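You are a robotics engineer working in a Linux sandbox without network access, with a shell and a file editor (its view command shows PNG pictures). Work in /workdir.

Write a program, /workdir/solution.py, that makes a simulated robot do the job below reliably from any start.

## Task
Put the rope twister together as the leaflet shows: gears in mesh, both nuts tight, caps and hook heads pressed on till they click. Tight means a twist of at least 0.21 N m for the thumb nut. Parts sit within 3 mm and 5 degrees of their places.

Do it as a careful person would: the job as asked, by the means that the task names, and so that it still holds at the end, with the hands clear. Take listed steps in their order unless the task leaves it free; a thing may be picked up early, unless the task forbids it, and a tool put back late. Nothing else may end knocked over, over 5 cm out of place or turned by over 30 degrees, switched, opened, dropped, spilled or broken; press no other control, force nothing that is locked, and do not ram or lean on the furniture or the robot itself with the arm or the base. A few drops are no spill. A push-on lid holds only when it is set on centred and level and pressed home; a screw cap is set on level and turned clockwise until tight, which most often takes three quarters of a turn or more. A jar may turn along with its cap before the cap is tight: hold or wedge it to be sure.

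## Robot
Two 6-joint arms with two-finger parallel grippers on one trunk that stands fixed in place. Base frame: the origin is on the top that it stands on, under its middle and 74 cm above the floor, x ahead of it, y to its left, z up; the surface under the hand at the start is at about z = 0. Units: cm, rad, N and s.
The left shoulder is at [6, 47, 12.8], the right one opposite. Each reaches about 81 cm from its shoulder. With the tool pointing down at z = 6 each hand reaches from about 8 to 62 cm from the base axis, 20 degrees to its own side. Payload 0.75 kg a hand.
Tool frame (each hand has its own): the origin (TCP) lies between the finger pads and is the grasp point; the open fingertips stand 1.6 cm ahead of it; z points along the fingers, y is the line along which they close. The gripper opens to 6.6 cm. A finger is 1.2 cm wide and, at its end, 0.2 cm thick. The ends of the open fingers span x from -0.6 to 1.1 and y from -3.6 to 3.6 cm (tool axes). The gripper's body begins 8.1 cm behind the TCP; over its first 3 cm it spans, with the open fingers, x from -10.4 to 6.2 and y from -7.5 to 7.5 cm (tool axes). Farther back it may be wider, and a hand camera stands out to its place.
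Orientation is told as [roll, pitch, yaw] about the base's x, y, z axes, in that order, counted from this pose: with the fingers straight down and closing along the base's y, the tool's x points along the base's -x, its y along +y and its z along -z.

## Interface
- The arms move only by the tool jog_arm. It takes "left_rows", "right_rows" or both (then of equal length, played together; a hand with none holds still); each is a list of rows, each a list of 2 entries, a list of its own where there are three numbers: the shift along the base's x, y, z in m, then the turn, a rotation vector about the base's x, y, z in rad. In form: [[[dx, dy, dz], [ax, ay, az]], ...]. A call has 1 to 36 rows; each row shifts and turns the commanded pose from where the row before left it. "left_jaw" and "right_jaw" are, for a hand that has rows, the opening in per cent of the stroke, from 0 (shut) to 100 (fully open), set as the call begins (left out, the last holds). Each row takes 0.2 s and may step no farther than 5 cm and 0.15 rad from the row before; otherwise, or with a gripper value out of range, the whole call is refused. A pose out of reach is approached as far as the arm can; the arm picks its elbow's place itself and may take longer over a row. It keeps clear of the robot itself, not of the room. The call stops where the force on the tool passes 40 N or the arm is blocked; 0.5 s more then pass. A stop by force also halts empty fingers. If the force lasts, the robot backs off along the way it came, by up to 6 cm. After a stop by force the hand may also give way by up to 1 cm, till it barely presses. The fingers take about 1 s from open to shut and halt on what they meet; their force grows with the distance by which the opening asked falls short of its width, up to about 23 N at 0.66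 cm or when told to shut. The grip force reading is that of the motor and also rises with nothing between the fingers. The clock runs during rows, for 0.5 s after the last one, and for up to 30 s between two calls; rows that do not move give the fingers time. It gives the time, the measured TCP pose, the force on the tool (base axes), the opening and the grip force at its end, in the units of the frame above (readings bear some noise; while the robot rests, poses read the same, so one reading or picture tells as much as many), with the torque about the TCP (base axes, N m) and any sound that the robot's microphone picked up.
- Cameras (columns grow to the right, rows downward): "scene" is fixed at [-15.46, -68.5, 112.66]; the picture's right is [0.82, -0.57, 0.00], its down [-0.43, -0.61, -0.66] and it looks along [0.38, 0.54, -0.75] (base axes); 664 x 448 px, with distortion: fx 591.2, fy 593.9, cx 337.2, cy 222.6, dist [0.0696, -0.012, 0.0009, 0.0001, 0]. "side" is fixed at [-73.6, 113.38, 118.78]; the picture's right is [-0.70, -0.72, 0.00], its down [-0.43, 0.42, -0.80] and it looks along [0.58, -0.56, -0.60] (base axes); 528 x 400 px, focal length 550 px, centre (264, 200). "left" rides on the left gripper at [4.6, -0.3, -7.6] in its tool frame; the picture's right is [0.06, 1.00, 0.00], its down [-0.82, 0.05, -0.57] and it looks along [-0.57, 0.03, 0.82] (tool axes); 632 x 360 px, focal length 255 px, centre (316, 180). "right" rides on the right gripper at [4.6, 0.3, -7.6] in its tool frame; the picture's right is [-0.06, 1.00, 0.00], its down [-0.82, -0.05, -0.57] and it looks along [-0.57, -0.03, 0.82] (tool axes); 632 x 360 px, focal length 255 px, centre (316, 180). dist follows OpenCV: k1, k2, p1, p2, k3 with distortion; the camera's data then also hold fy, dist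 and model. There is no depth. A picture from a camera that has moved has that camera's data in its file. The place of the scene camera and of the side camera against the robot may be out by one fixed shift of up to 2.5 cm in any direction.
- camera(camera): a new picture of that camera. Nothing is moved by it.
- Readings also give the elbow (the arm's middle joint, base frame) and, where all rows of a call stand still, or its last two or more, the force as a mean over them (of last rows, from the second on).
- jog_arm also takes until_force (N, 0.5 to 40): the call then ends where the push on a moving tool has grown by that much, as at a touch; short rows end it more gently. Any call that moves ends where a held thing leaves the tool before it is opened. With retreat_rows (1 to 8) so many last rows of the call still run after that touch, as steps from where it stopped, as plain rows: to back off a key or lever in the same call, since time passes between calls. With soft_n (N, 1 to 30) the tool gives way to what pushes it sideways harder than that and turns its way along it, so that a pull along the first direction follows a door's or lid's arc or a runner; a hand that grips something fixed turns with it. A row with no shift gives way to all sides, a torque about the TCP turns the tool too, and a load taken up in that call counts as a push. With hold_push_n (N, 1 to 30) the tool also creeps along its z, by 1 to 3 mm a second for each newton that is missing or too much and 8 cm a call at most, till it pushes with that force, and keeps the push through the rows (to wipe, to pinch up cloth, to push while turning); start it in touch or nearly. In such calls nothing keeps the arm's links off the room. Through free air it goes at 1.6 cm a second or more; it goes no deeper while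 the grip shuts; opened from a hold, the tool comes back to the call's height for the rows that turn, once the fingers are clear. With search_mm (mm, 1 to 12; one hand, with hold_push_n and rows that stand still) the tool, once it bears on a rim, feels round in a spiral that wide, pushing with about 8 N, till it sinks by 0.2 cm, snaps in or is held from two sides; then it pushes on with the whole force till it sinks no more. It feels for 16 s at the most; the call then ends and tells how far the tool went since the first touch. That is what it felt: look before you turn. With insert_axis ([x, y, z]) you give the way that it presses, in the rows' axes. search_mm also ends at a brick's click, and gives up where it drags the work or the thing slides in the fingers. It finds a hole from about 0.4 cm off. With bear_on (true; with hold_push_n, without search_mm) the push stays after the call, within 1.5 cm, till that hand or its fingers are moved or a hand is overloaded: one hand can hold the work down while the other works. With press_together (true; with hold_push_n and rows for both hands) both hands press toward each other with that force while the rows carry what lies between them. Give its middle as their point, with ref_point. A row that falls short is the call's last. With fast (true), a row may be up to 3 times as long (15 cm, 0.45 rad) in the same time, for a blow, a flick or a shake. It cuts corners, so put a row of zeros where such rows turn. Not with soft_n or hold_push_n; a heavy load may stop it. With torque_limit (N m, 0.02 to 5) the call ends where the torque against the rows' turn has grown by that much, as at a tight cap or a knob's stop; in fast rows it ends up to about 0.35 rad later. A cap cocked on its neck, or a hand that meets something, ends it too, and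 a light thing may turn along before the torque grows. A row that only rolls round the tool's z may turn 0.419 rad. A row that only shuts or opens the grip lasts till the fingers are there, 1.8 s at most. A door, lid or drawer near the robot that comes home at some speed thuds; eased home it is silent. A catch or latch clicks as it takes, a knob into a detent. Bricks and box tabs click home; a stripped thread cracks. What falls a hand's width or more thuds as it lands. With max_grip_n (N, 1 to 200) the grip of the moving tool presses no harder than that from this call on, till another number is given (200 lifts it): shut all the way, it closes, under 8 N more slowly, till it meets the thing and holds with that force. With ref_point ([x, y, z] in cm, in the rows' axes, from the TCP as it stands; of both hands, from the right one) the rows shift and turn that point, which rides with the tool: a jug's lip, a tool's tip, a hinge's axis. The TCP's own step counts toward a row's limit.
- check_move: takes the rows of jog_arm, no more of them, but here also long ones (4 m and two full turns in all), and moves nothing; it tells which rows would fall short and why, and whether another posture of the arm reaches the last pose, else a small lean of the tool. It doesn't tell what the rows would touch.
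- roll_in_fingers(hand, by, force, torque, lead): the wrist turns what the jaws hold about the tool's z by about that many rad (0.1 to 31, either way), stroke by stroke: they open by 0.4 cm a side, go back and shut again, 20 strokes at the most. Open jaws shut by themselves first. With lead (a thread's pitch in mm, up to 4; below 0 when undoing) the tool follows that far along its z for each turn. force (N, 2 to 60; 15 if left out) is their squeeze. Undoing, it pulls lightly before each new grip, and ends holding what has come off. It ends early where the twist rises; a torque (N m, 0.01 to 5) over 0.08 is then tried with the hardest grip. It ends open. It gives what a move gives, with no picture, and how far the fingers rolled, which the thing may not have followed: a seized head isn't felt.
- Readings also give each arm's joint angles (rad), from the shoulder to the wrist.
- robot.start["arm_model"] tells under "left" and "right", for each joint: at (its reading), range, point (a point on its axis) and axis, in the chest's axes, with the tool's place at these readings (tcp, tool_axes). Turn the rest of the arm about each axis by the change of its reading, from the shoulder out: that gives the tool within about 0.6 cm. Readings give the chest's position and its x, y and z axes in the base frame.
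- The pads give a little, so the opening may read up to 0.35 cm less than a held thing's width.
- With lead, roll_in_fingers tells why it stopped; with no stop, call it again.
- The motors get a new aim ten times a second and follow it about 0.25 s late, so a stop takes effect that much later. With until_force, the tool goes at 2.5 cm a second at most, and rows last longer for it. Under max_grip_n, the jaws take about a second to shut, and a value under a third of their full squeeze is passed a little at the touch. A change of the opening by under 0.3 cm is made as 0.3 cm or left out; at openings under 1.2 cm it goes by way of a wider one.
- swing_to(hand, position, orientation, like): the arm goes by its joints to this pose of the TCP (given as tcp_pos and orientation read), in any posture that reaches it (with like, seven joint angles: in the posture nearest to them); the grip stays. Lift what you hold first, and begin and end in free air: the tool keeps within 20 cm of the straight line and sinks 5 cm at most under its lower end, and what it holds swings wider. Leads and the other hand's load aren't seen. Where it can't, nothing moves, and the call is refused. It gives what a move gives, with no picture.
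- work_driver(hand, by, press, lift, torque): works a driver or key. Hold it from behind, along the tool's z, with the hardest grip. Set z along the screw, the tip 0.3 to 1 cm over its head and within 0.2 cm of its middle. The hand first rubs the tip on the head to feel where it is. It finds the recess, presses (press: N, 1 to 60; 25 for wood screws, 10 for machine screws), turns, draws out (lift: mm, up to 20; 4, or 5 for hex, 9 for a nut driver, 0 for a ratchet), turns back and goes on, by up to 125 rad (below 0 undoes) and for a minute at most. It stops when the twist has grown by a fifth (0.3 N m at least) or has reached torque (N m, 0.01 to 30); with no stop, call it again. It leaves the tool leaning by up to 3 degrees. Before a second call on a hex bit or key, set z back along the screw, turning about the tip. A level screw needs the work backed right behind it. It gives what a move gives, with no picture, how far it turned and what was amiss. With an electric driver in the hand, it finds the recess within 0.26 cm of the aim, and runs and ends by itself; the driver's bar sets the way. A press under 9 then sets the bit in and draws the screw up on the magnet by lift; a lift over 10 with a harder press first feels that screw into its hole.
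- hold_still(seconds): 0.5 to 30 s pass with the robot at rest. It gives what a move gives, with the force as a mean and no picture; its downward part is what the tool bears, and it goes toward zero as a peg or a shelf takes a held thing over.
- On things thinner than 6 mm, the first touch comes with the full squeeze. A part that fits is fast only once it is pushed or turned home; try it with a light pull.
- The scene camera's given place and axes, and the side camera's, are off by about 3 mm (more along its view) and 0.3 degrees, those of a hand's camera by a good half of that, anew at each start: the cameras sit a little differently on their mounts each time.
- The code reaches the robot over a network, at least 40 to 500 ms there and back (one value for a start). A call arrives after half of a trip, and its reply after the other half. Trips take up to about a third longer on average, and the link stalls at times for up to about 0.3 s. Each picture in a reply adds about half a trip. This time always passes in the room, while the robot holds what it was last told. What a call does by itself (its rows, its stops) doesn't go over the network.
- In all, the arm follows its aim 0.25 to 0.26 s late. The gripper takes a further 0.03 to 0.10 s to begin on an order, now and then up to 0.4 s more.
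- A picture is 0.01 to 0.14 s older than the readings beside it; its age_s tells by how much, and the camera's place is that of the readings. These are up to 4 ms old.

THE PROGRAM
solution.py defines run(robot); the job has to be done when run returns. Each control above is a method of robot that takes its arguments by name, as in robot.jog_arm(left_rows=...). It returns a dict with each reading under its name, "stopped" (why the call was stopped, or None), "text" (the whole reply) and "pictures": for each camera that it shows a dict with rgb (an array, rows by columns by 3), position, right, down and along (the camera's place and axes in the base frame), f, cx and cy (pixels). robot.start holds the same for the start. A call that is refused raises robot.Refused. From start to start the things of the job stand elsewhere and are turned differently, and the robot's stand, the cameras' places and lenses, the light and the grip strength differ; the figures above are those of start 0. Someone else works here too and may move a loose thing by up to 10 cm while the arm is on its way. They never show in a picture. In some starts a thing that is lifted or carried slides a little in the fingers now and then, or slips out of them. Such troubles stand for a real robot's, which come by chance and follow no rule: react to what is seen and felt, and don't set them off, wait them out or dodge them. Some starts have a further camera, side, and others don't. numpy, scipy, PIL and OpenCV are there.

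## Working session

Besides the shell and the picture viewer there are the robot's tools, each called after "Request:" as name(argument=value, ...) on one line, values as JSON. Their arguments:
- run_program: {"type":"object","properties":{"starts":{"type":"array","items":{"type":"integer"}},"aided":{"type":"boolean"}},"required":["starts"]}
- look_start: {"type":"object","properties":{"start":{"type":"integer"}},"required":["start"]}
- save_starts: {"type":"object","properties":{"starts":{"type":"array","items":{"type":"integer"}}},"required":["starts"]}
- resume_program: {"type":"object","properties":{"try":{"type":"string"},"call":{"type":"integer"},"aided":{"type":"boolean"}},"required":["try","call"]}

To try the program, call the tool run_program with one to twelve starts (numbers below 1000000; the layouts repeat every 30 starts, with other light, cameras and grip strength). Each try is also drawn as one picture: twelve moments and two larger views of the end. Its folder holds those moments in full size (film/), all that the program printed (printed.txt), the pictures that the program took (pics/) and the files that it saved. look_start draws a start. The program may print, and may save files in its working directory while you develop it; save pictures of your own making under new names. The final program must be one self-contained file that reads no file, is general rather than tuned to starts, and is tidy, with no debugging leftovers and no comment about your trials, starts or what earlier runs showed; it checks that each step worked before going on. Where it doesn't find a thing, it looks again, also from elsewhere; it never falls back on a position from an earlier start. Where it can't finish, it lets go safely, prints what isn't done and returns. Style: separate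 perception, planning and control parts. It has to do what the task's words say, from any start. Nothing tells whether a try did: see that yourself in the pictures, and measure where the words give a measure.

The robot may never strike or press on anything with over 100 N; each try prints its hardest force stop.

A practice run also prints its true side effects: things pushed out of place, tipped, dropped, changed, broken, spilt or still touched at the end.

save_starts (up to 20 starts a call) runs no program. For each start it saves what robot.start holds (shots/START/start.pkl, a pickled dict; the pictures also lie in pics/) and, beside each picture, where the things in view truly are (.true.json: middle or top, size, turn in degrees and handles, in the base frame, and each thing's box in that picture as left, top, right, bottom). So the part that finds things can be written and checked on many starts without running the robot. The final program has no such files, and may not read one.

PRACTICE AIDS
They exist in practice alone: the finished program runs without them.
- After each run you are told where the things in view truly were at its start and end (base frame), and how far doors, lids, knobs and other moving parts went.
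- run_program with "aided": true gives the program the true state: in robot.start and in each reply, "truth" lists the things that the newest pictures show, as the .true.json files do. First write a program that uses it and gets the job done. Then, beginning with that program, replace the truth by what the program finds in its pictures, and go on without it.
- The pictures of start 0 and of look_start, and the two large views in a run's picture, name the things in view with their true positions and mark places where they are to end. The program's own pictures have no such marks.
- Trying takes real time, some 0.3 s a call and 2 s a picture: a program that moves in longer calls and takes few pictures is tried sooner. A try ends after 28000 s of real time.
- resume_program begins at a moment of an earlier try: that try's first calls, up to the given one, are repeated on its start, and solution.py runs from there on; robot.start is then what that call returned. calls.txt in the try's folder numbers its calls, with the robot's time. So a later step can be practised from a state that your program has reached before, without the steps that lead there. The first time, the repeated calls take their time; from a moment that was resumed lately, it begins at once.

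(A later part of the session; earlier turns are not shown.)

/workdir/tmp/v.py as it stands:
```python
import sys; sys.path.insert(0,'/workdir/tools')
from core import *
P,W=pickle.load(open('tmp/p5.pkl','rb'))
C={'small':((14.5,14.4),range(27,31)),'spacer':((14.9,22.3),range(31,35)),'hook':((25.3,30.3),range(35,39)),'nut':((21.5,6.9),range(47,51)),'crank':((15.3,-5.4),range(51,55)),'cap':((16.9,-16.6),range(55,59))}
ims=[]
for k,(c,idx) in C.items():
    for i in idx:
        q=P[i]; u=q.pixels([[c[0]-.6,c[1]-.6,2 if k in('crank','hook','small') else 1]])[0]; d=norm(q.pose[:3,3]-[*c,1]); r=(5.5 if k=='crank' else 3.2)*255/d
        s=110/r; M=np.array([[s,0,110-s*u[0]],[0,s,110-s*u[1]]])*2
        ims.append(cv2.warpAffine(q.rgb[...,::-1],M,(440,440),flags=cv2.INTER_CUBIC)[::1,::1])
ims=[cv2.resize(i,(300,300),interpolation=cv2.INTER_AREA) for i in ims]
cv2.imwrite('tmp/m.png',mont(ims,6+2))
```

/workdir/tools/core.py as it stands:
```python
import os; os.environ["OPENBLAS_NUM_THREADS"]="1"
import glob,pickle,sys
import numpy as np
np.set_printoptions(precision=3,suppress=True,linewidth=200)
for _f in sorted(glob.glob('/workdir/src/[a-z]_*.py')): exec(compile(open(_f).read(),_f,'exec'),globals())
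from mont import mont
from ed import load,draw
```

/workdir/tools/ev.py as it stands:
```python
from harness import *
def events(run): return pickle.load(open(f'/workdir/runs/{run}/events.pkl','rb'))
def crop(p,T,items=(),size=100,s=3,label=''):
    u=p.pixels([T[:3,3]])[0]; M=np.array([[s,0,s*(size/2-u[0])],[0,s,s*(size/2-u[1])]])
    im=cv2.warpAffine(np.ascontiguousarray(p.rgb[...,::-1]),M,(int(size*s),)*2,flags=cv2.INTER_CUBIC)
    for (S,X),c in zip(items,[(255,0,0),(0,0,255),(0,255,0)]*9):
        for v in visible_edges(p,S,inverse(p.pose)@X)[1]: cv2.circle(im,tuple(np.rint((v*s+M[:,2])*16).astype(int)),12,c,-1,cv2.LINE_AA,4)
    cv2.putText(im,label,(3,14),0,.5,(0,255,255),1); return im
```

```bash
cd /workdir; grep -n "PICK crank" -A28 runs/037_start154/log.txt | head -70 | cut -c1-190; cat tools/v.py
```

```text
446:PICK crank gear left [19.10 18.71 0.00] yaw 28 tilt 0.0 lean 0.00 wt 0.00 op 1.6 cost 0.1 
447-# 333 t570 jog_ l 15 [-10.67   6.77   1.87] {'left_jaw': 60.61} -> [19.59, 17.78, 13.42] F [3.2, -6.4, -0.4] op 3.97  
448-  sight l (0.0 0.0 -0.0|0 0 0)
449-  again True 0.94 [19.16 18.76 0.01] yaw 28 tilt 0.1 (0.7 0.5 0.1|1 -2 1) TRUE [19.7, 18.6, 3.2] yaw 27.0 tilt 0
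450-# 335 t574 jog_ l 10 [-0.04  0.43 -5.19]  -> [19.37, 18.36, 9.22] F [0.2, -1.0, 4.0] op 3.97  
451-   miss (1.1 0.9 1.4|33 -23 -1) 0.58
452-  sight l (0.0 -0.0 0.0|-0 0 0)
453-  again True 0.92 [19.17 18.80 0.01] yaw 28 tilt 0.3 (0.1 0.4 0.0|4 0 0) TRUE [19.7, 18.6, 3.2] yaw 27.0 tilt 0
454-# 337 t576 jog_ l 11 [-0.08 -0.07 -0.12]  -> [19.33, 18.18, 9.0] F [0.2, -0.6, 3.8] op 3.97  
455-   miss (0.4 -1.0 -1.0|-1 3 5) 0.58
456-# 338 t579 jog_ l 10 [-0.01  0.09 -5.73]  -> [19.27, 18.34, 3.26] F [-0.3, -1.1, 4.0] op 3.97  
457-   descended (-1.0 1.0 0.2|3 -1 2) 0.54
458-  sight l (-0.0 0.0 -0.1|0 0 0)
459-  down crank gear 0.91
460-# 340 t580 jog_ l 1 [0. 0. 0.] {'left_jaw': 0.0} -> [19.29, 18.33, 3.21] F [-0.8, -1.0, 9.3] op 2.29  
461-  pinched (-0.3 1.2 -0.1|-0 1 -10)
462-  load 305 [0.26 0.01 3.11] bias (0.0 -0.0 -0.0|0 0 -0)
463-# 342 t582 jog_ l 5 [ 0.1  -0.4   5.52]  -> [19.23, 18.32, 7.51] F [1.2, -1.0, -6.2] op 2.39  
464-  sight l (0.0 0.0 0.0|-0 0 0)
465-  follow True 1.01 (4.9 0.3 6.1|-8 260 42) [18.67 18.76 3.74] yaw 26 tilt 14.5 TRUE [20.1, 18.7, 5.9] yaw 21.0 tilt 25
466-# 344 t591 jog_ l 19 [ 15.06 -10.06   5.83]  -> [34.16, 8.0, 14.06] F [-7.1, 6.0, -2.5] op 2.26  
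467-  sight l (-0.0 -0.0 -0.0|0 -0 -0)
468-  follow True 0.64 (4.3 -1.7 5.7|81 183 46) [33.90 8.74 9.38] yaw -88 tilt 12.3 TRUE [34.2, 7.3, 12.3] yaw -89.0 tilt 13
469-!! TROUBLE the crank gear has slid in the fingers
470-# 346 t596 jog_ l 3 [ 0.09 -0.17  0.55]  -> [34.37, 7.9, 14.51] F [-4.9, 5.8, -1.8] op 2.26  
471-# 347 t598 jog_ l 6 [ 0.06 -0.15  6.39]  -> [34.63, 7.52, 20.21] F [-4.5, 4.3, -4.1] op 2.26  
472-SETDOWN [18.00 19.00 0.00] yaw -59 tilt 0.0
473-# 348 t601 jog_ l 10 [-16.6   11.21 -12.32]  -> [17.97, 18.95, 9.41] F [1.0, 0.4, 3.2] op 2.26  
474-  sight l (0.0 0.1 -0.1|-0 0 -0)
--
555:PICK crank gear left [18.01 18.74 0.00] yaw -59 tilt 0.0 lean 0.00 wt 0.00 op 1.6 cost 0.0 
556-# 419 t817 jog_ l 19 [-15.81  -1.1   -2.91] {'left_jaw': 60.61} -> [18.05, 18.11, 12.88] F [-2.5, 6.3, -2.6] op 3.97  
557-  sight l (-0.0 0.0 -0.0|-0 -0 0)
558-  again True 0.91 [18.02 18.71 0.00] yaw -59 tilt 0.3 (0.1 -0.2 0.0|-5 2 -3) TRUE [18.4, 18.1, 3.2] yaw -60.0 tilt 0
559-# 421 t821 jog_ l 10 [ 0.01  0.2  -4.78]  -> [18.05, 17.99, 8.46] F [-0.1, -1.1, 3.6] op 3.97  
560-   miss (1.2 1.6 -6.3|27 11 -5) 0.58
561-  sight l (-0.0 0.0 -0.0|-0 0 0)
562-  again True 0.93 [18.01 18.70 0.01] yaw -59 tilt 0.3 (-0.1 -0.1 0.0|-1 -1 2) TRUE [18.4, 18.1, 3.2] yaw -60.0 tilt 0
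563-# 423 t824 jog_ l 12 [-0.13 -0.18  0.64]  -> [17.83, 17.84, 9.05] F [0.9, -1.2, 3.5] op 3.97  
564-   miss (-0.8 -0.0 -0.6|-5 -2 0) 0.58
565-# 424 t827 jog_ l 10 [-0.    0.09 -5.77]  -> [17.84, 17.91, 3.24] F [0.5, -1.5, 2.1] op 3.97  
566-   descended (-1.6 1.2 -0.0|-0 1 -5) 0.54
567-  sight l (0.0 0.0 -0.0|-0 0 0)
568-  down crank gear 0.91
569-# 426 t828 jog_ l 1 [0. 0. 0.] {'left_jaw': 0.0} -> [17.81, 17.96, 3.15] F [-1.0, 1.9, 4.2] op 2.29  
570-  sight l (0.0 -0.0 -0.0|0 -0 -0)
571-  pinched (-1.1 -0.2 0.1|2 -1 7)
572-  load 310 [0.11 0.02 3.05] bias (0.0 0.0 -0.0|-0 1 -0)
573-# 428 t830 jog_ l 5 [ 0.09 -0.45  5.46]  -> [17.74, 17.88, 7.35] F [0.6, -1.1, -5.4] op 2.29  
574-  sight l (-0.0 0.0 -0.0|-0 0 0)
575-  follow True 1.03 (-0.1 -0.0 0.1|-1 -2 1) [17.87 18.59 4.23] yaw -59 tilt 0.2 TRUE [18.3, 18.0, 7.4] yaw -59.0 tilt 0
576-# 430 t832 jog_ l 5 [ 8.64 -6.77  5.4 ]  -> [26.21, 11.05, 13.71] F [-4.9, 6.3, -2.2] op 2.29  
577-# 431 t833 jog_ l 2 [ 6.13 -2.77 -0.21] {'left_jaw': 43.79} -> [32.32, 8.18, 13.26] F [-5.0, 7.3, -2.3] op 2.88  
578-# 432 t834 jog_ l 3 [-0.32 -0.01  2.9 ]  -> [32.28, 7.99, 14.75] F [-0.4, 0.7, -3.3] op 2.88  
579-# 433 t835 jog_ l 1 [0. 0. 0.] {'left_jaw': 0.0} -> [32.28, 7.98, 14.85] F [-1.5, 1.0, -4.0] op 0.0  
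580-DROP left 5/8 crank gear [([14.2, 10.3, 1.1], 136)]
581-!! TROUBLE dropped
582-# 435 t836 jog_ l 3 [-0.02 -0.05 -0.45]  -> [32.26, 7.93, 14.89] F [-1.4, 1.0, -2.4] op 0.0  
583-# 436 t838 jog_ l 3 [-0.03 -0.06  0.04]  -> [32.26, 7.91, 14.95] F [-1.9, 2.7, -1.5] op 0.0  
import sys; sys.path.insert(0,'/workdir/tools')
from harness import *
def grid(items,out,cols=2,s=1):
    ims=[]
    for run,n in items:
        r=recorded(run)[n]; im=cv2.imread(r['file']); cv2.putText(im,'%s %d'%(run,n),(5,15),0,.5,(0,0,255),1); ims.append(cv2.resize(im,None,fx=s,fy=s,interpolation=cv2.INTER_CUBIC))
    while len(ims)%cols: ims.append(ims[0]*0)
    cv2.imwrite(out,np.vstack([np.hstack(ims[i:i+cols]) for i in range(0,len(ims),cols)]))
if __name__=='__main__':
    it=[]
    for a in sys.argv[1:]:
        run,ns=a.split(':'); it+=[(run,int(n)) for n in ns.split(',')]
    grid(it,'/tmp/v.png')
```

```bash
cd /workdir; cat src/b_models.py
```

```text
# ======================================================================================
# Models of the things
# ======================================================================================

class Prism:
    """An upright solid: a flat outline between two heights."""

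    GRID = 0.04

    def __init__(self, outline, low, high, spacing=0.15, rims=(True, True)):
        self.low, self.high, self.rims = low, high, rims
        self.outline = np.asarray(outline, float)
        self.points, self.tangents = self._resample(spacing)
        self.corner = self.outline.min(axis=0) - 0.6
        size = np.ceil((self.outline.max(axis=0) + 0.6 - self.corner) / self.GRID).astype(int)
        mask = np.zeros(size[::-1], np.uint8)
        cv2.fillPoly(mask, [np.round((self.outline - self.corner) / self.GRID * 16).astype(np.int32)], 1, shift=4)
        self.field = self.GRID * signed_distance(mask)

    def _resample(self, spacing):
        closed = np.vstack([self.outline, self.outline[:1]])
        run = np.r_[0, np.cumsum(np.linalg.norm(np.diff(closed, axis=0), axis=1))]
        count = int(run[-1] / spacing)
        at = (np.arange(count) + 0.5) * run[-1] / count

        def point(s):
            return np.stack([np.interp(s % run[-1], run, c) for c in closed.T], axis=1)
        chord = point(at + 0.4 * spacing) - point(at - 0.4 * spacing)
        straight = np.linalg.norm(chord, axis=1) > 0.76 * spacing
        return point(at)[straight], unit(chord[straight])

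    def distance(self, xy):
        """The signed distance from the outline, negative inside."""
        cell = (xy - self.corner) / self.GRID
        held = np.clip(cell, 0, np.array(self.field.shape[::-1]) - 1)
        index = np.rint(held).astype(int)
        return self.field[index[..., 1], index[..., 0]] + self.GRID * np.linalg.norm(cell - held, axis=-1)

    def gap(self, start, end):
        """How near the flat segments from start to end come to the outline."""
        share = np.linspace(0, 1, 10)[:, None, None]
        return self.distance(start + share * (end - start)).min(axis=0)

    def edges(self, eye):
        """Points and tangents of the edges that face the eye."""
        outward = np.c_[self.tangents[:, 1], -self.tangents[:, 0]]
        facing = np.sum(outward * (eye[:2] - self.points), axis=1) > 0
        keep = [(facing | (eye[2] < self.low)) & self.rims[0],
                (facing | (eye[2] > self.high) | (self.low == self.high)) & self.rims[1]]
        points = [np.c_[self.points[k], np.full(k.sum(), z)] for k, z in zip(keep, (self.low, self.high))]
        return np.vstack(points), np.vstack([np.c_[self.tangents[k], np.zeros(k.sum())] for k in keep])


class Drum(Prism):
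    """An upright cylinder; its top rim may be chamfered."""

    def __init__(self, radius, low, high, centre=(0, 0), rims=(True, True), chamfer=0.0):
        self.low, self.high, self.rims = low, high, rims
        self.radius, self.centre, self.chamfer = radius, np.array(centre, float), chamfer
        angles = np.linspace(0, 2 * np.pi, max(14, int(radius * 42)), endpoint=False)
        self.outline = self.points = self.centre + polar(radius, angles)
        self.tangents = polar(1.0, angles + np.pi / 2)

    def distance(self, xy):
        return np.linalg.norm(xy - self.centre, axis=-1) - self.radius

    def gap(self, start, end):
        run = end - start
        share = np.sum((self.centre - start) * run, axis=1) / np.maximum(np.sum(run * run, axis=1), 1e-12)
        return self.distance(start + np.clip(share, 0, 1)[:, None] * run)

    def edges(self, eye):
        points, tangents = super().edges(eye)
        away = eye[:2] - self.centre
        top = points[:, 2] == self.high
        if self.chamfer:
            radial = unit(points[top, :2] - self.centre)
            beyond = self.radius - radial @ away
            outer = (beyond > 0) & (beyond < eye[2] - self.high) | (eye[2] - self.high < beyond.clip(max=0))
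            points[top, 2] -= self.chamfer * outer
            points[top, :2] -= self.chamfer * radial * ~outer[:, None]
        length = self.high - self.chamfer - self.low
        if norm(away) > 2 * self.radius and length > 0.3:
            heights = self.low + np.arange(0.12, length - 0.08, 0.18)
            for side in (-1, 1):
                angle = np.arctan2(away[1], away[0]) + side * np.arccos(self.radius / norm(away))
                flank = np.tile(self.centre + polar(self.radius, angle), (len(heights), 1))
                points = np.vstack([points, np.c_[flank, heights]])
                tangents = np.vstack([tangents, np.tile(UP * side, (len(heights), 1))])
        return points, tangents


class Wire:
    """The loop on a hook head, which lies in the head's x-z plane."""

    ANGLES = np.linspace(-0.5, np.pi + 0.5, 24)
    POINTS = np.insert(polar(0.7, ANGLES) + (0, 3.35), 1, 0, axis=1)
    TANGENTS = np.insert(polar(1.0, ANGLES + np.pi / 2), 1, 0, axis=1)

    def edges(self, eye):
        aside = 0.12 * unit(np.cross(self.TANGENTS, eye - self.POINTS))
        points = np.vstack([self.POINTS - aside, self.POINTS + aside])
        return points, np.tile(self.TANGENTS, (2, 1)), np.zeros(len(points), int)


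class Shape:
    """A thing made of upright solids, with round marks (bores, screw heads) on their ends and thin extras."""

    def __init__(self, solids, marks=(), extras=()):
        self.solids = solids
        self.marks = [Drum(r, z, z, (x, y), rims=(False, True)) for x, y, z, r in marks] + list(extras)
        self.corners = np.array([(*xy, z) for s in solids for xy in s.outline[::2] for z in (s.low, s.high)])
        self.radius = max(np.linalg.norm(s.outline, axis=1).max() for s in solids)
        self.height = max(s.high for s in solids)
        self.middle = np.array([0, 0, (solids[0].low + solids[0].high) / 2])
        self.levels = np.array([(s.low, s.high) for s in solids])
        self.boxes = np.array([(s.outline.min(axis=0), s.outline.max(axis=0)) for s in solids])

    def hides(self, points, eye, margin):
        """Which of the points lie behind this shape, grown by the margin, as seen from the eye."""
        hidden = np.zeros(len(points), bool)
        ray = eye - points
        rise = np.where(np.abs(ray[:, 2]) < 1e-6, 1e-6, ray[:, 2])
        levels = self.levels[..., None] + [[-margin], [margin]]
        shares = np.clip(np.sort((levels - points[:, 2]) / rise, axis=1), 0, 1)
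        ends = points[:, :2] + shares[..., None] * ray[:, :2]
        near = (shares[:, 1] > shares[:, 0]) & np.all(
            (ends.max(axis=1) > self.boxes[:, :1] - margin) & (ends.min(axis=1) < self.boxes[:, 1:] + margin), axis=2)
        for i in np.flatnonzero(near.any(axis=1)):
            hidden[near[i]] |= self.solids[i].gap(*ends[i][:, near[i]]) < margin
        return hidden

    def grounded(self, rotation):
        """The pose in which the shape is so turned and touches the table, with its middle over the origin."""
        return pose(rotation, -np.r_[rotation[:2] @ self.middle, np.min(self.corners @ rotation[2])])

    def contains(self, points, margin):
        """Whether any of the points lies in this shape, grown by the margin."""
        return any(np.any((np.abs(points[:, 2] - (s.low + s.high) / 2) < (s.high - s.low) / 2 + margin)
                          & (s.distance(points[:, :2]) < margin)) for s in self.solids)

    def edges(self, eye):
        """Points, tangents and feature numbers of the edges that the eye sees."""
        found = [feature.edges(eye) for feature in self.solids + self.marks]
        points, tangents = np.vstack([f[0] for f in found]), np.vstack([f[1] for f in found])
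        feature = np.repeat(np.arange(len(found)), [len(f[0]) for f in found])
        seen = ~self.hides(points, eye, -0.07)
        return points[seen], tangents[seen], feature[seen]


BASE_TOP = 1.8
PIN_CIRCLE = 5.2
CRANK_AXLE = np.array([6.8, 0.0])
SHORT_PINS = polar(PIN_CIRCLE, np.radians([60, 180, 300]))
STUDS = polar(PIN_CIRCLE, np.radians([120, 240]))
AXLE_HEIGHT, PIN_HEIGHT, STUD_HEIGHT = 4.4, 1.1, 3.3
BASE_OUTLINE = np.array([[-8.5, -8], [12.5, -8], [12.5, 8], [-8.5, 8]])

BASE = Shape(
    [Prism(BASE_OUTLINE, -1.6, 0, spacing=0.3)]
    + [Drum(0.4, 0, AXLE_HEIGHT, c, chamfer=0.1) for c in ((0, 0), CRANK_AXLE)]
    + [Drum(0.25, 0, PIN_HEIGHT, c, chamfer=0.1) for c in SHORT_PINS]
    + [Drum(0.38, 0, STUD_HEIGHT, c, chamfer=0.08) for c in STUDS],
    [(x, y, 0.0, 0.43) for x in (-7.25, 11.25) for y in (-6.75, 6.75)])


def toothed(count, tip, root_width):
    """The outline of a gear of module 0.4, with a tooth on its x axis."""
    pitch = 0.2 * count
    flank = np.array([[np.sqrt((pitch - 0.5) ** 2 - root_width ** 2), root_width], [pitch, 0.255], [tip, 0.07]])
    tooth = np.vstack([flank * (1, -1), flank[::-1]])
    return np.vstack([tooth @ turn(UP * 2 * np.pi * k / count)[:2, :2].T for k in range(count)])


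def lobed(count, radius, depth):
    angles = np.linspace(0, 2 * np.pi, 80, endpoint=False)
    return polar(radius + depth * np.cos(count * angles), angles)


def ring_sector(inner, outer, half_angle):
    angles = np.linspace(-half_angle, half_angle, 90)
    return np.vstack([polar(outer, angles), polar(inner, angles[::-1])])


@dataclass(frozen=True, eq=False)
class Kind:
    """A kind of part. It looks the same after a turn by its period (0: after any turn).

    The fingers close on it over its width, with their tips at the grip point. Its top is lighter
    and yellower than the table by amounts within the two ranges of its tone."""
    name: str
    count: int
    shape: Shape
    width: float
    grip: tuple
    period: float = 0.0
    teeth: int = 0
    spike: Drum = None
    tone: tuple = ((-9, 9), (-9, 9))

    @cached_property
    def bulk(self):
        """The shape with what stands out of it but is too thin to fit."""
        return Shape(self.shape.solids + [self.spike] * bool(self.spike))

    @cached_property
    def figure(self):
        """The kind with the loop of wire by which its ends can be told apart."""
        if not self.spike:
            return self
        return replace(self, shape=Shape(self.shape.solids, [(0, 0, 0, 0.62)], [Wire()]), period=np.pi)

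    @property
    def top(self):
        return self.bulk.height

    @cached_property
    def end(self):
        """The height up to which the fingers find a hold above the grip point."""
        return max(solid.high for solid in self.shape.solids if solid.distance(np.array(self.grip[:2])) < 0)

    @property
    def steadiness(self):
        """The tilt from which the part falls back onto its foot."""
        return 0.9 if self.shape.radius > 1.5 else 0.4


CENTRE_GEAR = Kind("centre gear", 1, Shape(
    [Prism(toothed(18, 3.92, 0.305), 0.03, 1.18), Drum(1.185, 1.18, 3.4, chamfer=0.09)],
    [(0, 0, 3.4, 0.41), (0, 0, 0.03, 0.41)]),
    width=2.4, grip=(0, 0, 1.55), period=2 * np.pi / 18, teeth=18)
SMALL_GEAR = Kind("small gear", 3, Shape(
    [Prism(toothed(8, 1.94, 0.225), 0.03, 1.18, spacing=0.1), Drum(0.6, 1.18, 4.03, chamfer=0.15)]),
    width=1.2, grip=(0, 0, 1.7), period=2 * np.pi / 8, teeth=8)
CRANK_GEAR = Kind("crank gear", 1, Shape(
    [Prism(toothed(16, 3.54, 0.3), 0.04, 1.19), Drum(1.18, 1.19, 3.42, chamfer=0.09),
     Prism([[0.85, -0.78], [4.2, -0.78], [4.2, 0.78], [0.85, 0.78]], 2.53, 3.31),
     Drum(0.85, 3.31, 6.41, (3.49, 0), chamfer=0.3)], [(0, 0, 3.42, 0.415)]),
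    width=2.4, grip=(0, 0, 1.55), period=2 * np.pi, teeth=16)
SPACER = Kind("spacer", 2, Shape([Drum(0.895, 0, 1.22)], [(0, 0, 1.22, 0.455), (0, 0, 0, 0.455)]),
              width=1.8, grip=(0, 0, 0.35), tone=((-0.12, 9), (-9, 0.18)))
HORSESHOE = Kind("horseshoe plate", 1, Shape(
    [Prism(ring_sector(3.71, 6.73, 2.375), 0, 1.03, spacing=0.25)],
    [(*polar(PIN_CIRCLE, k * np.pi / 3), 1.03, 0.45 if k % 2 else 0.65) for k in range(-2, 3)]),
    width=3.0, grip=(PIN_CIRCLE, 0, 0.3), period=2 * np.pi)
NUT = Kind("thumb nut", 2, Shape(
    [Prism(lobed(5, 1.282, 0.137), 0.43, 1.77, spacing=0.12), Drum(0.9, 0, 0.43, rims=(True, False))],
    [(0, 0, 1.77, 0.42), (0, 0, 0, 0.42)]), width=2.85, grip=(0, 0, 0.45), period=2 * np.pi / 5)
CAP = Kind("axle cap", 2, Shape([Drum(0.875, 0, 1.5, chamfer=0.075)], [(0, 0, 0, 0.42)]),
           width=1.8, grip=(0, 0, 0.4), tone=((-9, -0.12), (-9, 0.18)))
HOOK = Kind("hook head", 3, Shape([Drum(1.0, 0, 2.05, chamfer=0.095)]),
            width=2.0, grip=(0, 0, 0.45), spike=Drum(0.85, 2.05, 4.1), tone=((-0.3, 9), (0.06, 9)))
KINDS = (CENTRE_GEAR, SMALL_GEAR, CRANK_GEAR, SPACER, HORSESHOE, NUT, CAP, HOOK)

TRUNK, TRUNK_SETBACK = ((5.3, 10.0), (3.2, 99.0)), np.array([6.0, 0.0])
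WORK_SPAN = 42.0
ARM_FOOT, FOOT_RIM = ((10.6, 1.5), (6.8, 17.0)), 11.8
LEAFLET_WIDTH, LEAFLET_DEPTH, LEAFLET_HEIGHT, LEAFLET_SLOPE = 42.0, 19.5, 26.5, 2.0
NEXT_LEAFLET, WALL_DEPTH = -44.0, 20.0


@dataclass(eq=False)
class Thing:
    kind: Kind
    pose: np.ndarray

    @property
    def xy(self):
        return self.pose[:2, 3]

    @property
    def middle(self):
        return apply(self.pose, UP * self.kind.top / 2)

    @property
    def top(self):
        return apply(self.pose, self.kind.bulk.corners)[:, 2].max()

    @property
    def stands(self):
        """Whether the thing stands upright on the table."""
        return tilt_of(self.pose) < 0.15 and self.pose[2, 3] < 0.6

    def covers(self, xy, margin=0.0):
        """Whether a spot lies under the thing, seen from above."""
        return self.kind.bulk.contains(apply(inverse(self.pose), [(*xy, z) for z in np.arange(0, self.top)]), margin)

    def is_among(self, things):
        return any(other.kind is self.kind and norm(other.middle - self.middle) < 1 for other in things)
```

```bash
cd /workdir; python3 tools/v.py 037_start154:336,341,343,345
```

```text
(no output)
```

View /tmp/v.png

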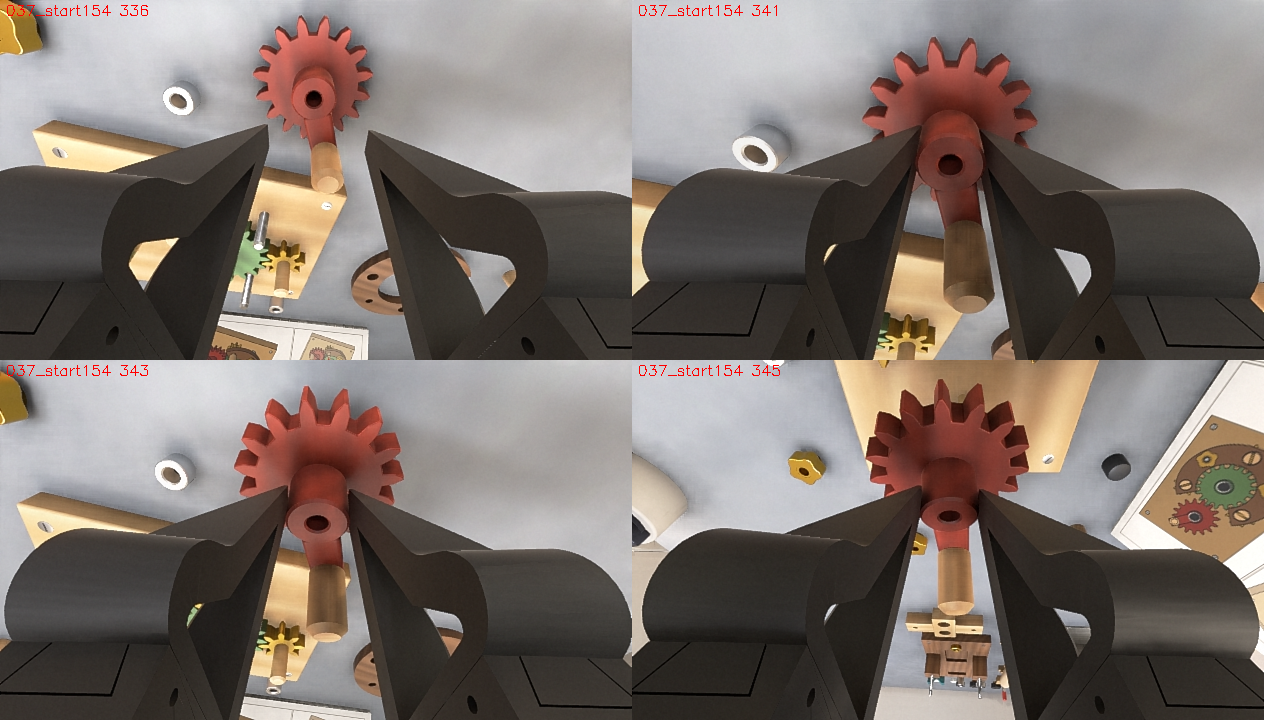

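```bash
cd /workdir; cat tools/harness.py; cat tools/scenes.py | head -60
```

```text
import core, pickle, io, os, time, traceback, re, glob, json
from core import *
class Logged:
    def __init__(s,robot,first=0):
        s.r=robot; s.start=robot.start; s.Refused=robot.Refused; s.n=first; s.f=open('log.txt','w',buffering=1); s.truth=robot.start.get('truth'); s.t0=time.time(); s.pics=[]; s.moves=[]
    def say(s,*a): print(*a,file=s.f)
    def __getattr__(s,name):
        fn=getattr(s.r,name)
        def call(**kw):
            s.n+=1
            try: a=fn(**kw)
            except s.Refused as e: s.say('#',s.n,name,'REFUSED',e); raise
            if a.get('truth'): s.truth=a['truth']
            s.last=a
            if name=='camera': return a
            s.moves.append((s.n,name,kw,{k:v for k,v in a.items() if k not in('pictures','text')}))
            h=kw.get('hand') or ('left' if 'left_rows' in kw else 'right' if 'right_rows' in kw else 'left')
            o={k:(round(v,2) if isinstance(v,float) else v) for k,v in kw.items() if not k.endswith('rows') and k!='hand'}
            extra=' | '.join(l for l in a['text'].split('\n') if l.strip() and not re.match(r'(left_|right_|t:|chest)',l) and 'joints allow' not in l)
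            if name=='check_move': s.say('#',s.n,'check',extra[:300]); return a
            rows=kw.get(h+'_rows',[])
            s.say('#',s.n,'t%.0f'%a['t'],name[:4],h[0],len(rows),np.round(100*np.sum([r[0] for r in rows],0),2) if rows else '',o or '','->',a[h+'_tcp_pos'],'F',a[h+'_force'],'op',a[h+'_opening'],a['stopped'] or '',extra[:400])
            return a
        return call
NAMED={k.name:k for k in KINDS}
def dump(obj,path,R):
    class P(pickle.Pickler):
        def persistent_id(s,o):
            if o is R: return 'robot'
            if isinstance(o,Kind): return o.name
    P(open(path,'wb')).dump(obj)
def undump(path,R=None):
    class U(pickle.Unpickler):
        def persistent_load(s,p): return R if p=='robot' else NAMED[p]
    a=U(open(path,'rb')).load(); b=a.bench
    if b.ground.shape!=TableMap.SIZE and b.leaflet is not None:
        pad=lambda m:np.pad(m,((0,TableMap.SIZE[0]-m.shape[0]),(0,0)))
        b.fixtures=fixture_heights([x.calibration.footing() for x in (a.fitter,a.helper)],b.leaflet); b.ground=np.maximum(pad(b.ground),b.fixtures); b.bare=pad(b.bare)&(b.ground==0)
        b.backdrop=pad(b.backdrop) if getattr(b,'backdrop',None) is not None else None
    return a
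def checkpoint(obj,R,tag=''):
    os.makedirs('ck',exist_ok=True); dump(obj,'ck/%d.pkl'%R.n,R); R.say('== checkpoint',R.n,tag,'real %.0f cpu %.0f'%(time.time()-R.t0,time.process_time()))
def record_pictures(R):
    look=Arm.look; loc=Calibration.locate
    def look2(s):
        p=look(s); p.n=R.n; p.hand=s.hand; R.pics.append(dict(n=R.n,hand=s.hand,opening=p.opening,joints=p.joints,pose=p.pose,lens=p.lens,mount=s.calibration.mount())); p.rec=R.pics[-1]; return p
    def loc2(s,p):
        loc(s,p)
        if hasattr(p,'rec'): p.rec.update(pose=p.pose,lens=p.lens,mount=s.mount())
    Arm.look=look2; Calibration.locate=loc2
def guarded(fn,robot,first=0):
    cv2.setNumThreads(1)
    R=Logged(robot,first); record_pictures(R)
    try: fn(R)
    except Exception: R.say(traceback.format_exc()); print(traceback.format_exc()[-300:])
    finally: pickle.dump(R.pics,open('pics.pkl','wb')); pickle.dump(R.moves,open('moves.pkl','wb')); R.say('real %.0f cpu %.0f'%(time.time()-R.t0,time.process_time()))
def recorded(run):
    out={}
    L=pickle.load(open(f'/workdir/runs/{run}/pics.pkl','rb'))
    F=sorted([f for f in glob.glob(f'/workdir/runs/{run}/pics/*.png') if 'left' in f or 'right' in f],key=lambda f:int(f.split('/')[-1].split('_')[0]))
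    for r,f in zip(L,F[len(F)-len(L):]): r['file']=f; out[r['n']]=r
    return out
def picture(run,r):
    if isinstance(r,int): r=recorded(run)[r]
    f=r['file']
    p=Picture(dict(rgb=cv2.imread(f)[...,::-1].copy(),f=255.,cx=316,cy=180,right=[1,0,0],down=[0,1,0],along=[0,0,1],position=[0,0,0]),r['opening'])
    p.pose,p.lens,p.joints,p.n,p.hand,p.mount=r['pose'],r['lens'],r['joints'],r['n'],r['hand'],r['mount']; p.cover_fingers(r['mount']); return p
def dots(im,p,S,T,col=(255,0,0),blockers=(),s=1):
    for u in visible_edges(p,S,inverse(p.pose)@T,blockers)[1]: cv2.circle(im,tuple(np.rint(((u+.5)*s-.5)*16).astype(int)),10,col,-1,cv2.LINE_AA,4)
def snap(p,items,name,s=2):
    im=cv2.resize(np.ascontiguousarray(p.rgb[...,::-1]),None,fx=s,fy=s,interpolation=cv2.INTER_CUBIC)
    for (S,T),c in zip(items,[(255,0,0),(0,0,255),(0,255,0),(255,0,255)]*9): dots(im,p,S,T,c,s=s)
    cv2.imwrite(name,im)
import sys; sys.path.insert(0,'/workdir/tools')
from ev import *
TN={'spacer':'plate spacer'}
def scenes(pattern='033_*'):
    out=[]
    for f in sorted(glob.glob('/workdir/runs/%s/scenes.pkl'%pattern)):
        run=f.split('/')[-2]
        for s in pickle.load(open(f,'rb')): s['run']=run; out.append(s)
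    return out
def opened(s):
    rec=recorded(s['run']); a=undump('/workdir/runs/%s/ck/%d.pkl'%(s['run'],s['ck']))
    return a,[picture(s['run'],rec[n]) for n in s['ns']]
def true_of(s,bench):
    c=[t for t in s['truth'] if t['name']==TN.get(s['kind'],s['kind'])]
    c=[t for t in c if not any(norm(np.array(t['centre'][:2])-o.xy)<1.3 and o.kind.name==s['kind'] for o in bench.fitted+bench.loose)]
    return min(c,key=lambda t:norm(np.array(t['centre'][:2])-s['point'][:2])) if c else None
if __name__=='__main__':
    ims=[]
    for i,s in enumerate(scenes()):
        a,pics=opened(s); t=true_of(s,a.bench); print(i,s['run'],s['ck'],s['tag'],s['kind'],len(pics),t and (t['centre'],t.get('tilt'),t.get('yaw')))
        if t:
            for k in (0,-1): ims.append(crop(pics[k],upright(*t['centre']),size=120 if 'gear' in s['kind'] or 'horse' in s['kind'] else 70,s=1.5 if 'gear' in s['kind'] or 'horse' in s['kind'] else 180/70,label='%d %s'%(i,t.get('tilt')))[:180,:180])
    ims=[cv2.resize(m,(180,180)) for m in ims]
    while len(ims)%8: ims.append(ims[0]*0)
    cv2.imwrite('/tmp/v.png',np.vstack([np.hstack(ims[i:i+8]) for i in range(0,len(ims),8)]))
```

```bash
cd /workdir; cat src/c_edges.py; for s in 158 173; do grep -n "DROP\|^SEARCH\|STOCK\|CHECK\|ck " runs/037_start$s/log.txt | cut -c1-200 | tail -22; ls runs/037_start$s/ck | sort -n | tr '\n' ' '; done
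```

```text
# ======================================================================================
# Perception: pictures and edge fitting
# ======================================================================================

NOMINAL_MOUNT = {"left": nudge([4.66, -0.275, -7.593, -0.4901, -0.4619, 1.4597]),
                 "right": nudge([4.645, 0.28, -7.62, -0.4687, -0.4981, 1.5744])}
FINGER_EDGES = np.array([[[0.60, -0.007, 1.625], [-0.05, -0.007, 1.625]],
                         [[-0.24, 0.012, 1.445], [-2.18, 0.555, -3.887]],
                         [[0.824, 0.243, 1.543], [1.424, 1.543, -1.436]]])
FINGER_HULLS = (np.array([[1.0, 0, 1.63], [-0.17, 0, 1.63], [-2.9, 0.76, -5.9], [-2.9, 9, -5.9], [1.85, 2.45, -3.5]]),
                np.array([[2.93, 0.6, -4.69], [2.93, 9, -4.69], [-2.9, 9, -5.9], [-2.9, 0.76, -5.9]]))
PIXEL_NOISE = 0.45


def on_fingers(points, opening):
    """Points of one shut finger, placed on both fingers at an opening."""
    return [(points + [0, opening / 2, 0]) * [1, side, 1] for side in (-1, 1)]


class Picture:
    """A hand camera's picture with its lens and the readings that go with it."""

    def __init__(self, data, opening):
        self.rgb, self.opening = data["rgb"], opening
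        self.given_lens = self.lens = np.array([data["f"], data["cx"] - 0.5, data["cy"] - 0.5, 0.0])
        axes = Rotation.from_matrix(np.array([data["right"], data["down"], data["along"]]).T).as_matrix()
        self.given_pose = self.pose = pose(axes, data["position"])
        self.open = np.ones(self.rgb.shape[:2], bool)

    @property
    @lru_cache(maxsize=4)
    def smooth(self):
        return cv2.GaussianBlur(self.rgb.astype(np.float32), (0, 0), 0.6)

    def project(self, points, lens=None):
        """The pixels of points given in the camera's frame."""
        focal, cx, cy, bend = self.lens if lens is None else lens
        flat = points[:, :2] / np.maximum(points[:, 2:], 0.3)
        spread = np.minimum(np.sum(flat * flat, axis=1, keepdims=True), 3)
        return focal * flat * (1 + bend * spread) + (cx, cy)

    def pixels(self, points):
        return self.project(apply(inverse(self.pose), points))

    def on_level(self, pixels, height):
        """Where the rays through the pixels meet a level plane."""
        flat = (np.asarray(pixels, float) - self.lens[1:3]) / self.lens[0]
        flat = flat / (1 + self.lens[3] * np.sum(flat * flat, axis=1, keepdims=True))
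        rays = np.c_[flat, np.ones(len(flat))] @ self.pose[:3, :3].T
        return self.pose[:3, 3] + rays * (height - self.pose[2, 3]) / np.minimum(rays[:, 2:], -1e-3)

    def cover_fingers(self, mount):
        mask = np.zeros(self.open.shape, np.uint8)
        for hull in FINGER_HULLS:
            for points in on_fingers(hull, self.opening):
                cv2.fillPoly(mask, [np.rint(self.project(apply(inverse(mount), points))).astype(np.int32)], 1)
        self.open = cv2.dilate(mask, cv2.getStructuringElement(cv2.MORPH_ELLIPSE, (7, 7))) == 0

    def shows(self, pixels, border=3):
        rows, columns = self.open.shape
        inside = np.all((pixels >= border) & (pixels <= (columns - 1 - border, rows - 1 - border)), axis=1)
        index = np.rint(np.clip(pixels, 0, (columns - 1, rows - 1))).astype(int)
        return inside & self.open[index[:, 1], index[:, 0]]

    def quality(self, points):
        """How well the picture shows each point: 1 from near and steeply above, 0 if not at all."""
        seen_from, ray = apply(inverse(self.pose), points), self.pose[:3, 3] - points
        distance = np.linalg.norm(ray, axis=1)
        shown = self.shows(self.project(seen_from)) & (seen_from[:, 2] > 3)
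        return shown * np.clip((ray[:, 2] / distance - 0.5) / 0.3, 0, 1) * np.minimum(25 / distance, 1) ** 3

    def sample(self, pixels, image=None):
        grid = pixels.astype(np.float32)
        return cv2.remap(self.smooth if image is None else image, grid[..., 0], grid[..., 1],
                         cv2.INTER_CUBIC, borderMode=cv2.BORDER_REPLICATE)

    def edge_maps(self, corner, size):
        """For each of eight directions, how much each pixel of a window looks like an edge across it."""
        def window(image):
            shift = np.array([[1, 0, -corner[0]], [0, 1, -corner[1]]], float)
            return cv2.warpAffine(image, shift, [int(n) for n in size], flags=cv2.INTER_NEAREST)
        shown = cv2.erode(window(self.open.astype(np.uint8)), np.ones((3, 3), np.uint8))
        dx, dy = (cv2.Sobel(window(self.smooth), cv2.CV_32F, *order, scale=1 / 8) for order in ((1, 0), (0, 1)))
        xx, xy, yy = (np.einsum("ijk,ijk->ij", a, b) for a, b in ((dx, dx), (dx, dy), (dy, dy)))
        slopes = [np.sqrt(np.maximum(c * c * xx + 2 * c * s * xy + s * s * yy, 0))
                  for c, s in polar(1.0, np.arange(8) * np.pi / 8).tolist()]
        maps = [np.maximum(slopes[k] - slopes[k - 4] - 1.5, 0) for k in range(8)]
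        return np.stack([m / (m + 8) * shown for m in maps])

    def find_edges(self, pixels, normals, reach):
        """The offset and the strength of the most likely colour edge along each normal."""
        steps = np.arange(-reach - 1, reach + 1.01, 0.5)
        line = pixels[:, None] + steps[:, None] * normals[:, None]
        along = np.c_[-normals[:, 1], normals[:, 0]][:, None]
        profile = sum(self.sample(line + k * along) for k in (-0.8, 0, 0.8)) / 3
        slope = np.linalg.norm(profile[:, 2:] - profile[:, :-2], axis=2)
        before, here, after = slope[:, :-2], slope[:, 1:-1], slope[:, 2:]
        merit = np.where((here >= before) & (here > after), here * np.exp(-0.75 * (steps[2:-2] / reach) ** 2), 0)
        best = np.arange(len(pixels)), merit.argmax(axis=1)
        bend = np.minimum(before[best] - 2 * here[best] + after[best], -1e-6)
        offset = steps[2:-2][best[1]] + 0.5 * np.clip(0.5 * (before[best] - after[best]) / bend, -0.5, 0.5)
        return offset, np.where(merit[best] > 0, here[best], 0)


@dataclass
class Matches:
    """Model edge points and the picture's edges that were found near them."""
    points: np.ndarray
    pixels: np.ndarray
    normals: np.ndarray
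    weights: np.ndarray
    feature: np.ndarray
    expected: np.ndarray

    def misfit(self, picture, to_camera, lens=None):
        return np.sum((picture.project(apply(to_camera, self.points), lens) - self.pixels) * self.normals, axis=1)


def visible_edges(picture, shape, to_camera, blockers=()):
    """Points, pixels, normals, feature numbers and scale (pixels per cm) of a shape's edges in view.

    Blockers are pairs of a shape and its pose in the camera's frame."""
    points, tangents, feature = shape.edges(inverse(to_camera)[:3, 3])
    seen_from = apply(to_camera, points)
    pixels = picture.project(seen_from)
    keep = picture.shows(pixels) & (seen_from[:, 2] > 2)
    for other, placed in blockers:
        local = inverse(placed)
        keep[keep] = ~other.hides(apply(local, seen_from[keep]), local[:3, 3], 0.09)
    points, pixels = points[keep], pixels[keep]
    run = (picture.project(apply(to_camera, points + 0.01 * tangents[keep])) - pixels) / 0.01
    return points, pixels, unit(np.c_[run[:, 1], -run[:, 0]]), feature[keep], np.linalg.norm(run, axis=1)


def match(picture, shape, to_camera, reach, blockers=()):
    points, pixels, normals, feature, scale = visible_edges(picture, shape, to_camera, blockers)
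    expected = np.minimum(scale / 14, 1)
    if not len(points):
        return Matches(points, pixels, normals, expected, feature, expected)
    offset, strength = picture.find_edges(pixels, normals, reach)
    weights = expected * np.clip((strength - 3) / 9, 0, 1)
    return Matches(points, pixels + offset[:, None] * normals, normals, weights, feature, expected)


def direction_of(normals):
    return np.rint(np.arctan2(normals[:, 1], normals[:, 0]) / (np.pi / 8)).astype(int) % 8


def spread_out(maps, slack):
    return np.array([cv2.blur(cv2.dilate(m, np.ones((2 * slack + 1,) * 2, np.uint8)), (3, 3)) for m in maps])


def sweep(picture, shape, poses, reach, slack=1, blockers=()):
    """Slides each trial pose (in the camera's frame) over the picture by up to reach pixels.

    Returns the scores and the slid poses, best first. Slack is the misfit in pixels that goes unpunished."""
    views = [(to_camera, *visible_edges(picture, shape, to_camera, blockers)) for to_camera in poses]
    views = [view for view in views if len(view[1]) >= 8]
    if not views:
        return []
    cells = np.rint(np.vstack([view[2] for view in views])).astype(int)
    corner = cells.min(axis=0) - reach - slack - 2
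    maps = spread_out(picture.edge_maps(corner, cells.max(axis=0) + reach + slack + 3 - corner), slack)
    shifts = grid(*[np.arange(-(reach // slack), reach // slack + 1) * slack] * 2)
    trials = []
    for to_camera, points, pixels, normals, _, scale in views:
        weights = np.minimum(scale / 14, 1)
        cell = np.rint(pixels).astype(int) - corner
        index = np.ravel_multi_index((direction_of(normals), cell[:, 1], cell[:, 0]), maps.shape)
        scores = maps.ravel()[index + (shifts @ (1, maps.shape[2]))[:, None]] @ weights / (weights.sum() + 5)
        middle = apply(to_camera, points).mean(axis=0)
        aim = middle / middle[2] + np.r_[shifts[scores.argmax()] / picture.lens[0], 0]
        trials.append((float(scores.max()), pose(turn(np.cross(unit(middle), unit(aim))), np.zeros(3)) @ to_camera))
    return sorted(trials, key=lambda trial: -trial[0])


@dataclass
class Fit:
    """The outcome of an edge fit; support is the share of the expected edges that were found."""
    x: np.ndarray
    information: np.ndarray
    support: float
    amount: float
    matches: list


def fit_edges(views, start, spread, reaches, centre=None):
    """Finds the parameters that lay shapes over their pictures.

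    A view is (picture, shape, placing, blockers); placing maps the parameters to the shape's
    pose in the camera's frame. The parameters are drawn to the centre (zero) within their spread."""
    x = np.array(start, float)
    centre = np.zeros(len(x)) if centre is None else centre
    prior = np.diag(np.asarray(spread, float) ** -2)
    for reach in reaches:
        found = [match(picture, shape, placing(x), reach, blockers) for picture, shape, placing, blockers in views]
        weights = np.concatenate([m.weights for m in found])

        def misfit(values):
            return np.concatenate([m.misfit(view[0], view[2](values)) for m, view in zip(found, views)])
        errors, slopes = jacobian(misfit, x)
        step, scale = np.zeros(len(x)), max(reach / 4, PIXEL_NOISE)
        for widening in (3, 1.5, 1, 1, 1):
            trust = weights / (1 + ((errors + slopes @ step) / (scale * widening)) ** 2) / scale ** 2
            information = slopes.T @ (slopes * trust[:, None])
            step = -np.linalg.solve(information + prior, slopes.T @ (trust * errors) + prior @ (x - centre))
        x = x + step
    amount = float(np.sum(weights * (np.abs(errors + slopes @ step) < 1)))
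    return Fit(x, information, amount / max(sum(m.expected.sum() for m in found), 1e-6), amount, found)


class Fingers:
    """The straight edges of both fingers at an opening, as a shape for the edge fit."""

    def __init__(self, opening):
        share = [np.linspace(0, 1, count)[:, None] for count in (8, 36, 24)]
        points = np.vstack([a + s * (b - a) for (a, b), s in zip(FINGER_EDGES, share)])
        tangents = np.vstack([np.tile(unit(b - a), (len(s), 1)) for (a, b), s in zip(FINGER_EDGES, share)])
        self.points = np.vstack(on_fingers(points, opening))
        self.tangents = np.vstack(on_fingers(tangents, 0))

    def edges(self, eye):
        return self.points, self.tangents, np.zeros(len(self.points), int)
773:SEARCHED missing ['small gear'] strays [] outdated False
791:SEARCH
825:STOCK missing {'small gear': 1} leaflet [48.25  5.5 ] cr[25 -2] sp[ 8 34] sp[23 17] ho[44 42] th[39 -3] th[19 14] ax[ 37 -14] ax[14 -2] ho[32 28] ho[43 -1] ho[31 35]
869:SEARCHED missing ['small gear'] strays [] outdated False
887:SEARCH
919:STOCK missing {'small gear': 1} leaflet [48.25  5.5 ] cr[25 -2] sp[ 8 34] sp[23 17] ho[44 42] th[39 -3] th[19 14] ax[ 37 -14] ax[14 -2] ho[43 -1] ho[32 28] ho[31 34]
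982:SEARCHED missing ['small gear'] strays [] outdated False
1000:SEARCH
1034:STOCK missing {'small gear': 1} leaflet [48.25  5.5 ] cr[25 -2] sp[ 8 34] sp[23 17] ho[44 42] th[39 -3] th[19 14] ax[ 37 -14] ax[14 -2] ho[43 -1] ho[31 34] ho[32 28]
1085:SEARCHED missing ['small gear'] strays [] outdated False
1103:SEARCH
1137:STOCK missing {'small gear': 1} leaflet [48.25  5.5 ] cr[25 -2] sp[23 17] sp[ 8 34] ho[44 42] th[19 14] th[39 -3] ax[ 37 -14] ax[14 -2] ho[43 -1] ho[31 34] ho[32 28]
1181:SEARCHED missing ['small gear'] strays [] outdated False
1199:SEARCH
1231:STOCK missing {'small gear': 1} leaflet [48.25  5.5 ] cr[25 -2] sp[ 8 34] sp[23 17] ho[44 42] th[39 -3] th[19 14] ax[14 -2] ax[ 37 -14] ho[31 34] ho[43 -1] ho[32 28]
1275:SEARCHED missing ['small gear'] strays [] outdated False
1293:SEARCH
1326:STOCK missing {'small gear': 1} leaflet [48.25  5.5 ] cr[25 -2] sp[23 17] sp[ 8 34] ho[44 42] th[18 14] th[39 -3] ax[ 37 -14] ax[14 -2] ho[32 28] ho[43 -1] ho[31 34]
1370:SEARCHED missing ['small gear'] strays [] outdated False
1388:SEARCH
1420:STOCK missing {'small gear': 1} leaflet [48.25  5.5 ] cr[25 -2] sp[23 17] sp[ 8 34] ho[44 42] th[19 14] th[39 -3] ax[ 37 -14] ax[14 -2] ho[43 -1] ho[32 28] ho[31 34]
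1464:SEARCHED missing ['small gear'] strays [] outdated False
82.pkl 106.pkl 138.pkl 250.pkl 359.pkl 406.pkl 502.pkl 592.pkl 676.pkl 764.pkl 872.pkl 966.pkl 1054.pkl 1142.pkl 1230.pkl 625:SEARCHED missing ['small gear'] strays [] outdated False
643:SEARCH
676:STOCK missing {'small gear': 1} leaflet [48.75 20.  ] cr[20 -3] sp[29 31] sp[21 38] ho[39 33] th[45 -1] th[18  9] ax[ 43 -10] ax[18 15] ho[30 -2] ho[25 10] ho[55 -5]
707:SEARCHED missing ['small gear'] strays [] outdated False
725:SEARCH
758:STOCK missing {'small gear': 1} leaflet [48.75 20.  ] cr[20 -3] sp[29 31] sp[21 38] ho[39 33] th[45 -1] th[18  9] ax[ 43 -10] ax[18 15] ho[55 -5] ho[25 10] ho[30 -2]
815:SEARCHED missing ['small gear'] strays [] outdated False
833:SEARCH
865:STOCK missing {'small gear': 1} leaflet [48.75 20.  ] cr[21 -3] sp[21 38] sp[29 31] ho[39 33] th[18  9] th[45 -1] ax[ 43 -10] ax[18 15] ho[55 -5] ho[25 10] ho[30 -2]
910:SEARCHED missing ['small gear'] strays [] outdated False
928:SEARCH
961:STOCK missing {'small gear': 1} leaflet [48.75 20.  ] cr[20 -3] sp[21 38] sp[29 31] ho[38 33] th[18  9] th[45 -1] ax[ 43 -10] ax[18 15] ho[55 -5] ho[30 -2] ho[25 10]
1022:SEARCHED missing ['small gear'] strays [] outdated False
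1040:SEARCH
1074:STOCK missing {'small gear': 1} leaflet [48.75 20.  ] cr[20 -3] sp[21 38] sp[29 31] ho[38 33] th[45 -1] th[18  9] ax[ 43 -10] ax[18 15] ho[25 10] ho[30 -2] ho[56 -5]
1111:SEARCHED missing ['small gear'] strays [] outdated False
1129:SEARCH
1161:STOCK missing {'small gear': 1} leaflet [48.75 20.  ] cr[20 -4] sp[21 38] sp[29 31] ho[38 33] th[45 -1] th[18  9] ax[ 43 -10] ax[17 15] ho[25 11] ho[55 -5] ho[30 -2]
1209:SEARCHED missing ['small gear'] strays [] outdated False
1227:SEARCH
1260:STOCK missing {'small gear': 1} leaflet [48.75 20.  ] cr[20 -3] sp[29 31] sp[21 38] ho[39 33] th[18  9] th[45 -1] ax[ 43 -10] ax[18 15] ho[55 -5] ho[31 -2] ho[25 10]
1309:SEARCHED missing ['small gear'] strays [] outdated False
82.pkl 110.pkl 142.pkl 241.pkl 288.pkl 376.pkl 454.pkl 527.pkl 601.pkl 699.pkl 787.pkl 891.pkl 969.pkl 1057.pkl 
```

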